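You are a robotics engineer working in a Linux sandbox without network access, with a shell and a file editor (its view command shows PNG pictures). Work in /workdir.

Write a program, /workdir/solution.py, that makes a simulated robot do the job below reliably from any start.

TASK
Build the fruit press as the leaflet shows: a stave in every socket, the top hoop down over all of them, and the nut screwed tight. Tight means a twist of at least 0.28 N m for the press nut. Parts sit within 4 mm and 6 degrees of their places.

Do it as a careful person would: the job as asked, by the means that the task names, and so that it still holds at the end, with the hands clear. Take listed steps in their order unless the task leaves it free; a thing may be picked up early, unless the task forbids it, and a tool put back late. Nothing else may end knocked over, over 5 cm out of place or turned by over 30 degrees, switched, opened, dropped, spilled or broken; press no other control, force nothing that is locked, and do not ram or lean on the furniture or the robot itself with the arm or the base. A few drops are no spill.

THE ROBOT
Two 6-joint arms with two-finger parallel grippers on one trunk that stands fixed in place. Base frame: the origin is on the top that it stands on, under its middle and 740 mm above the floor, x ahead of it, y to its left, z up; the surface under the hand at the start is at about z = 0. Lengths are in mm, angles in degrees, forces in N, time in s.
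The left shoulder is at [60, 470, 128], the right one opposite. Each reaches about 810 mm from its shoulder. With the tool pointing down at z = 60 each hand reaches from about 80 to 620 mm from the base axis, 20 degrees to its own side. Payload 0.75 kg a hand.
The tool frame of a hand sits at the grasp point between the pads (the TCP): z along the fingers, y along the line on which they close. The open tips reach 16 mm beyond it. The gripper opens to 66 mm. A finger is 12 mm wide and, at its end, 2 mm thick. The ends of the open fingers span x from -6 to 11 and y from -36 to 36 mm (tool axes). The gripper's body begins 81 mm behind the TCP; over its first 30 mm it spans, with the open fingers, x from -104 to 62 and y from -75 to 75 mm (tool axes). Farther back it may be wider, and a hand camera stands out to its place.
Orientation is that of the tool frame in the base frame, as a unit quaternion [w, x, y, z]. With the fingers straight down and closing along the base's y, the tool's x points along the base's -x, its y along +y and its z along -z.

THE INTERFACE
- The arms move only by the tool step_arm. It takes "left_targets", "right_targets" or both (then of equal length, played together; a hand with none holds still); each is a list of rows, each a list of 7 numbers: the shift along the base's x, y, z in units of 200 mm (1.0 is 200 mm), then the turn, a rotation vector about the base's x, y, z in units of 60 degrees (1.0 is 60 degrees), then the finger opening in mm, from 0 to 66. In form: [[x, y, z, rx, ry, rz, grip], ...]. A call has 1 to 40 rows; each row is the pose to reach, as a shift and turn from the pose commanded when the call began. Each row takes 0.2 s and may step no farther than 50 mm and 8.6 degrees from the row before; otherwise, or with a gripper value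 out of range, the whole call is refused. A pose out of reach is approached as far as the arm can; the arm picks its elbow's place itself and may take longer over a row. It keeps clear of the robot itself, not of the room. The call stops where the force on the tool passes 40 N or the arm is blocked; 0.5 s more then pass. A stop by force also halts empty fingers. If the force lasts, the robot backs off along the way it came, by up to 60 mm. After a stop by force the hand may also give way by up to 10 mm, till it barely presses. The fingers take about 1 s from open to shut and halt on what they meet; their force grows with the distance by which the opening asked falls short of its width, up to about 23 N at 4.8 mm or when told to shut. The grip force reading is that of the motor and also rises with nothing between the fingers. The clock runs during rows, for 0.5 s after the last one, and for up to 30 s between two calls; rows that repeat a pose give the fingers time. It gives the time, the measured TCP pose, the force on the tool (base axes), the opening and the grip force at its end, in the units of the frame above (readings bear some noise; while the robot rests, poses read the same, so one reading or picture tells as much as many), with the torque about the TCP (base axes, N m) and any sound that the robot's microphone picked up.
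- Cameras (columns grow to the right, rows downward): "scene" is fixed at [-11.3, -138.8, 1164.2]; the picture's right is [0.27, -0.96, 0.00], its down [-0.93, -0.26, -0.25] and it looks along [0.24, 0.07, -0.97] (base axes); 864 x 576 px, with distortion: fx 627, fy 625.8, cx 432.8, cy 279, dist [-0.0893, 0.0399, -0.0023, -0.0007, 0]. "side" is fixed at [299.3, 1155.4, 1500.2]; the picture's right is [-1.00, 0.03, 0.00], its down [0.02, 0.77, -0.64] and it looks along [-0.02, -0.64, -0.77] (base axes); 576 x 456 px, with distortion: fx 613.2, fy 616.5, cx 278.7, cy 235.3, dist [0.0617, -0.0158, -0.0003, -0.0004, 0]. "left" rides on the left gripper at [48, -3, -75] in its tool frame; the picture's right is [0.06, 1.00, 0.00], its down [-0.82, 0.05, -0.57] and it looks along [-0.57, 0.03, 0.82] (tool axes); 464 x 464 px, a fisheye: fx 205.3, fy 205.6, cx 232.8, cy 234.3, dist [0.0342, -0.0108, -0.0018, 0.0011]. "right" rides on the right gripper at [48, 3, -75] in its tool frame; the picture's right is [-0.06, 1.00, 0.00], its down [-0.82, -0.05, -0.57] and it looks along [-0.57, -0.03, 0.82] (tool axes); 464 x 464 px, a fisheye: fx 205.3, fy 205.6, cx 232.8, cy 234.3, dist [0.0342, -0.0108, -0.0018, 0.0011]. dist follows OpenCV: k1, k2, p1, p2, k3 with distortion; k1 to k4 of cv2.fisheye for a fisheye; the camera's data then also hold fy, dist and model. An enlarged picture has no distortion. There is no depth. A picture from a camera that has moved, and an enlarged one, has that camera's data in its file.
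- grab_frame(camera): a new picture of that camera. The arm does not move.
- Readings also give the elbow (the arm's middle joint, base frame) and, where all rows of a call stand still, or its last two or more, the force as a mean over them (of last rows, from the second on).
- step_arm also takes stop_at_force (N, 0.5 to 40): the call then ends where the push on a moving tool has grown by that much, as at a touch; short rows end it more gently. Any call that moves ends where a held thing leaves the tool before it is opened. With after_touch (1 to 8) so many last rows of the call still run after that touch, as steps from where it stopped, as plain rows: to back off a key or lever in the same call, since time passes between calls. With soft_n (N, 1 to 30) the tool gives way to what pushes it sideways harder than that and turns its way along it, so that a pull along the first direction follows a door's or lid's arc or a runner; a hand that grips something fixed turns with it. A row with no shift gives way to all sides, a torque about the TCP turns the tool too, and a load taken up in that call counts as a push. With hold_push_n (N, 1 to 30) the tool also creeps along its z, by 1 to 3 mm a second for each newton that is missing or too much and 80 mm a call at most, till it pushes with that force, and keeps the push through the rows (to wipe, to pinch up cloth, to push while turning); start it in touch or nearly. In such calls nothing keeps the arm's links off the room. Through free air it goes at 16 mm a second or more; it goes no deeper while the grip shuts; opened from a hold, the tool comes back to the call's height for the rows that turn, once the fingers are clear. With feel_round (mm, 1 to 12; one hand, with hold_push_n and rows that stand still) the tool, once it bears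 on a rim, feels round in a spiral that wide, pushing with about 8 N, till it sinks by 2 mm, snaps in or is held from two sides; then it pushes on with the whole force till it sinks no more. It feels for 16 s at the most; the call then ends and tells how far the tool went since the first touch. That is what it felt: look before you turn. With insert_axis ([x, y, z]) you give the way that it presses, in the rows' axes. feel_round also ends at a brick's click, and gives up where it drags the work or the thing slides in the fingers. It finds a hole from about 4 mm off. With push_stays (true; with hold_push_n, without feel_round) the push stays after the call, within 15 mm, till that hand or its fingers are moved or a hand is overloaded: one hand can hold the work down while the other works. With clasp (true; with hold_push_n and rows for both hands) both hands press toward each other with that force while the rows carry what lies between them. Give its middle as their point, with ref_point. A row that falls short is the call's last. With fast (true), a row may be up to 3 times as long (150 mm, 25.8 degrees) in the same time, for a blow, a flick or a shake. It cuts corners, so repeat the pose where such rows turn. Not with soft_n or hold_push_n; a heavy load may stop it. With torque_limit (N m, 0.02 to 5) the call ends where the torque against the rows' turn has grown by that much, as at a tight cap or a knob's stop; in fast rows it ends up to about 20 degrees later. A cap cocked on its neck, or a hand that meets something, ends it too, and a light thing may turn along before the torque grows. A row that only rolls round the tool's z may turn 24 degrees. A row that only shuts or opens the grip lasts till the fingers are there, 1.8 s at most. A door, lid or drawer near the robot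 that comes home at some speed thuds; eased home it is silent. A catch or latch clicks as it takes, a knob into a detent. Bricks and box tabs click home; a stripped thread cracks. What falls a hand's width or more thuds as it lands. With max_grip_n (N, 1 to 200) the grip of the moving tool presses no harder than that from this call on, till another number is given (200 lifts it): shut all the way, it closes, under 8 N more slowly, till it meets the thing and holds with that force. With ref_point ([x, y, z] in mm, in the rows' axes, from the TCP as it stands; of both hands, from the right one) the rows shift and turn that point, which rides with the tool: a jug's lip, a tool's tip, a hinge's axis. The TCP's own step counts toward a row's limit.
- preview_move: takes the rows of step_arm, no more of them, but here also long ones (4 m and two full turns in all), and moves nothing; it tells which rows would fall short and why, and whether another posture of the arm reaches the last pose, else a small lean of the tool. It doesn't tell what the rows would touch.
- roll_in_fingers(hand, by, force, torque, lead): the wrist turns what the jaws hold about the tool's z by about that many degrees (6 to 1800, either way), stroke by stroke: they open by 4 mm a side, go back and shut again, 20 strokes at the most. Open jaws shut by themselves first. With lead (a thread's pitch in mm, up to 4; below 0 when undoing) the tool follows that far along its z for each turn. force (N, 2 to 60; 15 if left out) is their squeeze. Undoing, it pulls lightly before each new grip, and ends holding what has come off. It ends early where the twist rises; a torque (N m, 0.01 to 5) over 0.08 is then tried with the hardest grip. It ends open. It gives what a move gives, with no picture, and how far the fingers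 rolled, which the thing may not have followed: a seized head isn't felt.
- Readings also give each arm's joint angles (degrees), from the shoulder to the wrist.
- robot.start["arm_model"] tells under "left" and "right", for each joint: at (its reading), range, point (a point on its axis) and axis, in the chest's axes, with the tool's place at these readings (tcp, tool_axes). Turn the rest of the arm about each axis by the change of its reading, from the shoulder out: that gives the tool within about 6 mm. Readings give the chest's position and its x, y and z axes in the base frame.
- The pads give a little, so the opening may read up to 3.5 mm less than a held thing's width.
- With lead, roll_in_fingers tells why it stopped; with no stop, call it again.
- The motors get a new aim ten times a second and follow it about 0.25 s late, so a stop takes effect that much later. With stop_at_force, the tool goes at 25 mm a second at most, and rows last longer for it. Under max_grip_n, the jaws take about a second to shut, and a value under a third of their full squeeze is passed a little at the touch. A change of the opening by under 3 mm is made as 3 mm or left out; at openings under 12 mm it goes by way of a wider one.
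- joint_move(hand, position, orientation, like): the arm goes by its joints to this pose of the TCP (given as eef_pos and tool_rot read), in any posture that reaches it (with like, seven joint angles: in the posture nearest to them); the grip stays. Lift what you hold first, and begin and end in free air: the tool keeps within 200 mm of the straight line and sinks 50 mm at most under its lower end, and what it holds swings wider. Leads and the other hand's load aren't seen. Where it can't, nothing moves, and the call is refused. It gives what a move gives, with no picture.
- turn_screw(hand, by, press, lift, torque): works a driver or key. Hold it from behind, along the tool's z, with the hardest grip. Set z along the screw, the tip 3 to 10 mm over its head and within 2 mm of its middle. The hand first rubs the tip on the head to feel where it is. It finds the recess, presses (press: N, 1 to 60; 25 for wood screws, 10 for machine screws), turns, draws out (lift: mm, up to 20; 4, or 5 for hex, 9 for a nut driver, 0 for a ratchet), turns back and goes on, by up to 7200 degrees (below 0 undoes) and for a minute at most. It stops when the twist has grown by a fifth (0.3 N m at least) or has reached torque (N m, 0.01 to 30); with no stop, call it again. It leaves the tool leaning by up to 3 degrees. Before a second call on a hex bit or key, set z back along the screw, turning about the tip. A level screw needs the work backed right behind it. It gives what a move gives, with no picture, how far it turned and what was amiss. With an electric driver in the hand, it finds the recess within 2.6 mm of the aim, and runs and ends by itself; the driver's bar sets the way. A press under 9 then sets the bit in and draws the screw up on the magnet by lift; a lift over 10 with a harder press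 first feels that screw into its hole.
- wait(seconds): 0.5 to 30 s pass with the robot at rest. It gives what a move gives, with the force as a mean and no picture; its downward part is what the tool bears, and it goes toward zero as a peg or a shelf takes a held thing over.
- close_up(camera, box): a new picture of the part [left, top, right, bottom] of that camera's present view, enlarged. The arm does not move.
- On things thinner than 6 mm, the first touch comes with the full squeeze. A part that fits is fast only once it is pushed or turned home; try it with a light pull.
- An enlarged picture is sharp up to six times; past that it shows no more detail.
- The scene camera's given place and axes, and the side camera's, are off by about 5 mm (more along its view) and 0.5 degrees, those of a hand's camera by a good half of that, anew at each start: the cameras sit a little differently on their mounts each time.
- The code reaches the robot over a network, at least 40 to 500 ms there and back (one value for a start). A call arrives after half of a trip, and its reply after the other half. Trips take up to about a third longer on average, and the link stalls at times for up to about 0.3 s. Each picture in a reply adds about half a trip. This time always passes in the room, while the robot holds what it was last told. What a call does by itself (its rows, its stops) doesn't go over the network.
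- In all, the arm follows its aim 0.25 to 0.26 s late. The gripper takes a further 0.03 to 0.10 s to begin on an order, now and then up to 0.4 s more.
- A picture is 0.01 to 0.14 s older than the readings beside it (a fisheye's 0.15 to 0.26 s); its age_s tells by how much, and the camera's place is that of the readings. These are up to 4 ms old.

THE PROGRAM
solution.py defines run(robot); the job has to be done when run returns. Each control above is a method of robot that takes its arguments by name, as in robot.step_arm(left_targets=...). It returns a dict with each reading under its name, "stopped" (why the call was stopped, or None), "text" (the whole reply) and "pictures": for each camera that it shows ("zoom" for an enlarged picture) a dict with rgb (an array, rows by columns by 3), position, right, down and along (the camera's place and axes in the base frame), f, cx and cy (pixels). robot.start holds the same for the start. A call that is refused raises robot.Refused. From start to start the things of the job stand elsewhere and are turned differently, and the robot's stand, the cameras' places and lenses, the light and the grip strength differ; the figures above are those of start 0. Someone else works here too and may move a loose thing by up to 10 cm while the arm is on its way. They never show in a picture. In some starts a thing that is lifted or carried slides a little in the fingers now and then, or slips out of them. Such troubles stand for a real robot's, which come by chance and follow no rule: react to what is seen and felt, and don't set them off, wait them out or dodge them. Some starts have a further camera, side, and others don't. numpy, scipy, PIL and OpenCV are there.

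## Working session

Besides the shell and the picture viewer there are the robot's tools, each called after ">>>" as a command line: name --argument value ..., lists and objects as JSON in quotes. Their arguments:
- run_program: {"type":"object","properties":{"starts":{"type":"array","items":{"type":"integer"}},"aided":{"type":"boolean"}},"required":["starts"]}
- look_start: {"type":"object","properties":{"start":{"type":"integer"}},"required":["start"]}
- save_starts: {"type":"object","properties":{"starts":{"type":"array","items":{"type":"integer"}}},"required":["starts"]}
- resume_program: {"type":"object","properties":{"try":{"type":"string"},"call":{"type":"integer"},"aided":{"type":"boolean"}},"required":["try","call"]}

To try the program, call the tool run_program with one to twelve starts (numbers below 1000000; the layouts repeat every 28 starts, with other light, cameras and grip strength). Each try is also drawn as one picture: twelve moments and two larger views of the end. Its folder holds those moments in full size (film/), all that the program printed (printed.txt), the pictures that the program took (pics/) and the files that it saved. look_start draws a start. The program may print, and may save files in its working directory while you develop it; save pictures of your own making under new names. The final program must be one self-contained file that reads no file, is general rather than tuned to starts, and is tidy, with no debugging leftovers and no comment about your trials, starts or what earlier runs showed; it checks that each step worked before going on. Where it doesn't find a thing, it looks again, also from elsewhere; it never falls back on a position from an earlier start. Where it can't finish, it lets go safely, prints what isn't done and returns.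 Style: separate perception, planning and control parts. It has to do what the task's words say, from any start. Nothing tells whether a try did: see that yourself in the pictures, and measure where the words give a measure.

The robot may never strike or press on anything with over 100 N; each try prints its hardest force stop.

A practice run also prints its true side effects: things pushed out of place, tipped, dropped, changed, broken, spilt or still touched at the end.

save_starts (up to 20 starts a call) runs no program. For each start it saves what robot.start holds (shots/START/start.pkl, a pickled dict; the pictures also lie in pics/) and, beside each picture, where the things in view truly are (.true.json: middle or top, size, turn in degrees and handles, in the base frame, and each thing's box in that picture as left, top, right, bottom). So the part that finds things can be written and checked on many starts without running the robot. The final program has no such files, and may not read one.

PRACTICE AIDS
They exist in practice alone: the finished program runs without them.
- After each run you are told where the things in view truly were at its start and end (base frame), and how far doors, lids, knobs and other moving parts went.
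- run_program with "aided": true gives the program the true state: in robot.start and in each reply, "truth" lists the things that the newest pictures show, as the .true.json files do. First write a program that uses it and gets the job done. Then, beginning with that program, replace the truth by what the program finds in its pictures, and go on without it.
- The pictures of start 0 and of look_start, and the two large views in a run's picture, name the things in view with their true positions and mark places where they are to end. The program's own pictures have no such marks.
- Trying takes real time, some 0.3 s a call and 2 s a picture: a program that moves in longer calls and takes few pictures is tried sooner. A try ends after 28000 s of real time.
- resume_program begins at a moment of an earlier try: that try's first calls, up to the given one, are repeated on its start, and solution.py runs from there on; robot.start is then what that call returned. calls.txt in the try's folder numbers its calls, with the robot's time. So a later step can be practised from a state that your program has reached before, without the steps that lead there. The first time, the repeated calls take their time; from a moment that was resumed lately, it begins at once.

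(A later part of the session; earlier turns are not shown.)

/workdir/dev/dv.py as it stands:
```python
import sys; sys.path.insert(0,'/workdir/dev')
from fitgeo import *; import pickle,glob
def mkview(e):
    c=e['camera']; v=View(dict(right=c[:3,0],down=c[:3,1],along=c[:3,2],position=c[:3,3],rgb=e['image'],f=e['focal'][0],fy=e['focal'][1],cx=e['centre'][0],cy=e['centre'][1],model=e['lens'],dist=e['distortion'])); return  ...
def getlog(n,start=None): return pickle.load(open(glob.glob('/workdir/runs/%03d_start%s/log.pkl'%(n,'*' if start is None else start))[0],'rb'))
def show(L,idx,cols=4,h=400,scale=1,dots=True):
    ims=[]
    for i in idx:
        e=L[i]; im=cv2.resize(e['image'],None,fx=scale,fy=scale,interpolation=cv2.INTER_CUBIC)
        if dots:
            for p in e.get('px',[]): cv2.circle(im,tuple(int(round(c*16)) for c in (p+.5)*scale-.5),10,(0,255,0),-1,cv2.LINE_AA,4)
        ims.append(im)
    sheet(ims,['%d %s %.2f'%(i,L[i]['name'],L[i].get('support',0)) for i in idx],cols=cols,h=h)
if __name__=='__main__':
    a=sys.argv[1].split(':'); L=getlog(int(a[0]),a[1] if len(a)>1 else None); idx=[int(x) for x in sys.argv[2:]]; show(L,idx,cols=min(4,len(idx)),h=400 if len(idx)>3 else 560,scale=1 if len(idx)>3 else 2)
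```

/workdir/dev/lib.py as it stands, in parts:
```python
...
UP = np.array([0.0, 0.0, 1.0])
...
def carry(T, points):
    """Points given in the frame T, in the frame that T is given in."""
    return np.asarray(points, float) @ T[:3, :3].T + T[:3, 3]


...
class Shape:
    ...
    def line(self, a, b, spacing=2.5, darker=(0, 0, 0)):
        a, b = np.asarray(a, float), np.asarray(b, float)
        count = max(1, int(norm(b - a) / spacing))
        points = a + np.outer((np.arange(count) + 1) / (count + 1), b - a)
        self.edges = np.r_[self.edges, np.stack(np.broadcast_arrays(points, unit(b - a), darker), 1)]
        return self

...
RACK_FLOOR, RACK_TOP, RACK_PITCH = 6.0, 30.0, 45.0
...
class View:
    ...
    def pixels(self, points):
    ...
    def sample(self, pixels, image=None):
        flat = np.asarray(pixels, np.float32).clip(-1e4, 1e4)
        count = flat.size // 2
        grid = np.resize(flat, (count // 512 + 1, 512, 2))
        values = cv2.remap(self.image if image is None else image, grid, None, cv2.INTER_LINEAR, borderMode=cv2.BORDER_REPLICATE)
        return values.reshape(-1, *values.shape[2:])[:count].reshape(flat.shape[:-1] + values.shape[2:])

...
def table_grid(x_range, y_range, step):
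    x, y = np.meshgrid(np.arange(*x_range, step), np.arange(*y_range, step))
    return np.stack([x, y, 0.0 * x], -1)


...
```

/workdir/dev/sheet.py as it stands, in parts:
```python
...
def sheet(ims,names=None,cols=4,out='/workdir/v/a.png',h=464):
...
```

```bash
cd /workdir; grep -E 'MOVE stave|#[0-9]+ STAVE' runs/012_start0/log.txt | sed -n '43,62p' | cut -c1-100; OMP_NUM_THREADS=1 python3 - <<'EOF'
import sys; sys.path.insert(0,'dev')
from dv import *
L=getlog(12); ims=[]
for i in (92,93,54,61):
    e=L[i]; v=mkview(e); T=e['pose']; print(i,e['name'],T[:3,3])
    # rectify onto the rack top
    g=table_grid((-70,70),(-40,40),0.25); P=carry(T,g.reshape(-1,3)+UP*(RACK_TOP-RACK_FLOOR)).reshape(g.shape)
    im=v.sample(v.pixels(P)); im=np.clip(im*1.8,0,255).astype(np.uint8)
    for x in range(-70,70,10): cv2.line(im,(int((x+70)*4),0),(int((x+70)*4),8),(0,255,0))
    for k in(-1,1): cv2.rectangle(im,(int((45*k-5.75+70)*4),int((40-14.75)*4)),(int((45*k+5.75+70)*4),int((40+14.75)*4)),(0,255,0),1)
    ims.append(im)
sheet(ims,[92,93,54,61],cols=2,h=480)
EOF
```

```text
MOVE stave left tilt 0 cost 1.7 drop 0  from [289.9 249.3   6. ] to [-57.6   0.   40. ] (0.1s)
    #78 STAVE 0.98 n199 [ 0.  -0.   0.  -1.4  0.5  3.8]
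    #79 STAVE 0.94 n176 [-0.  -0.   0.1  0.2  0.2  0.2]
    #80 STAVE 0.98 n192 [-0.1  0.5 -0.2  0.9 -0.1 -1.6]
    #81 STAVE 0.97 n191 [ 0.  0. -0.  0.  0. -0.]
    #83 STAVE 0.96 n189 [ 0.   0.2  0.1 -0.   0.   0.1]
    #85 STAVE 0.90 n200 [ 0.9  1.2  0.3 -0.8  0.8  1.8]
MOVE stave left tilt 0 cost 2.0 drop 0  from [334.8 246.9   6. ] to [-46.6  33.9  40. ] (0.2s)
    #86 STAVE 0.94 n201 [ 1.   1.   0.3 -3.7  2.8  5.9]
    #87 STAVE 0.95 n188 [ 0.2 -0.   0.2  0.3  0.5  0.4]
    #88 STAVE 0.95 n188 [-0.3 -0.  -0.2 -0.   0.5 -0.4]
    #89 STAVE 0.94 n186 [ 0.1  0.   0.1 -0.1 -0.  -0.2]
    #91 STAVE 0.82 n188 [-0.2  0.7 -0.2 -1.7 -0.9  0. ]
MOVE stave left tilt 0 cost 2.2 drop 0  from [379.8 244.5   6. ] to [-17.8  54.8  40. ] (0.1s)
    #92 STAVE 0.97 n196 [ 0.7 -0.1 -0.  -1.   3.   4.1]
    #93 STAVE 0.93 n184 [ 0.2  0.   0.  -0.1  0.3 -0.2]
    #94 STAVE 0.91 n163 [-0.3 -0.1 -0.1  0.3  0.3  0.7]
    #95 STAVE 0.86 n168 [-0.6  0.2  0.1 -0.1 -0.1 -2.8]
    #97 STAVE 0.94 n161 [ 0.2  0.7  0.2 -2.   1.2  0.8]
92 STAVE [378.79 247.54  10.11]
93 STAVE [378.71 247.88   5.79]
54 STAVE [403.76 175.69   5.95]
61 STAVE [200.36 254.58   6.21]
```

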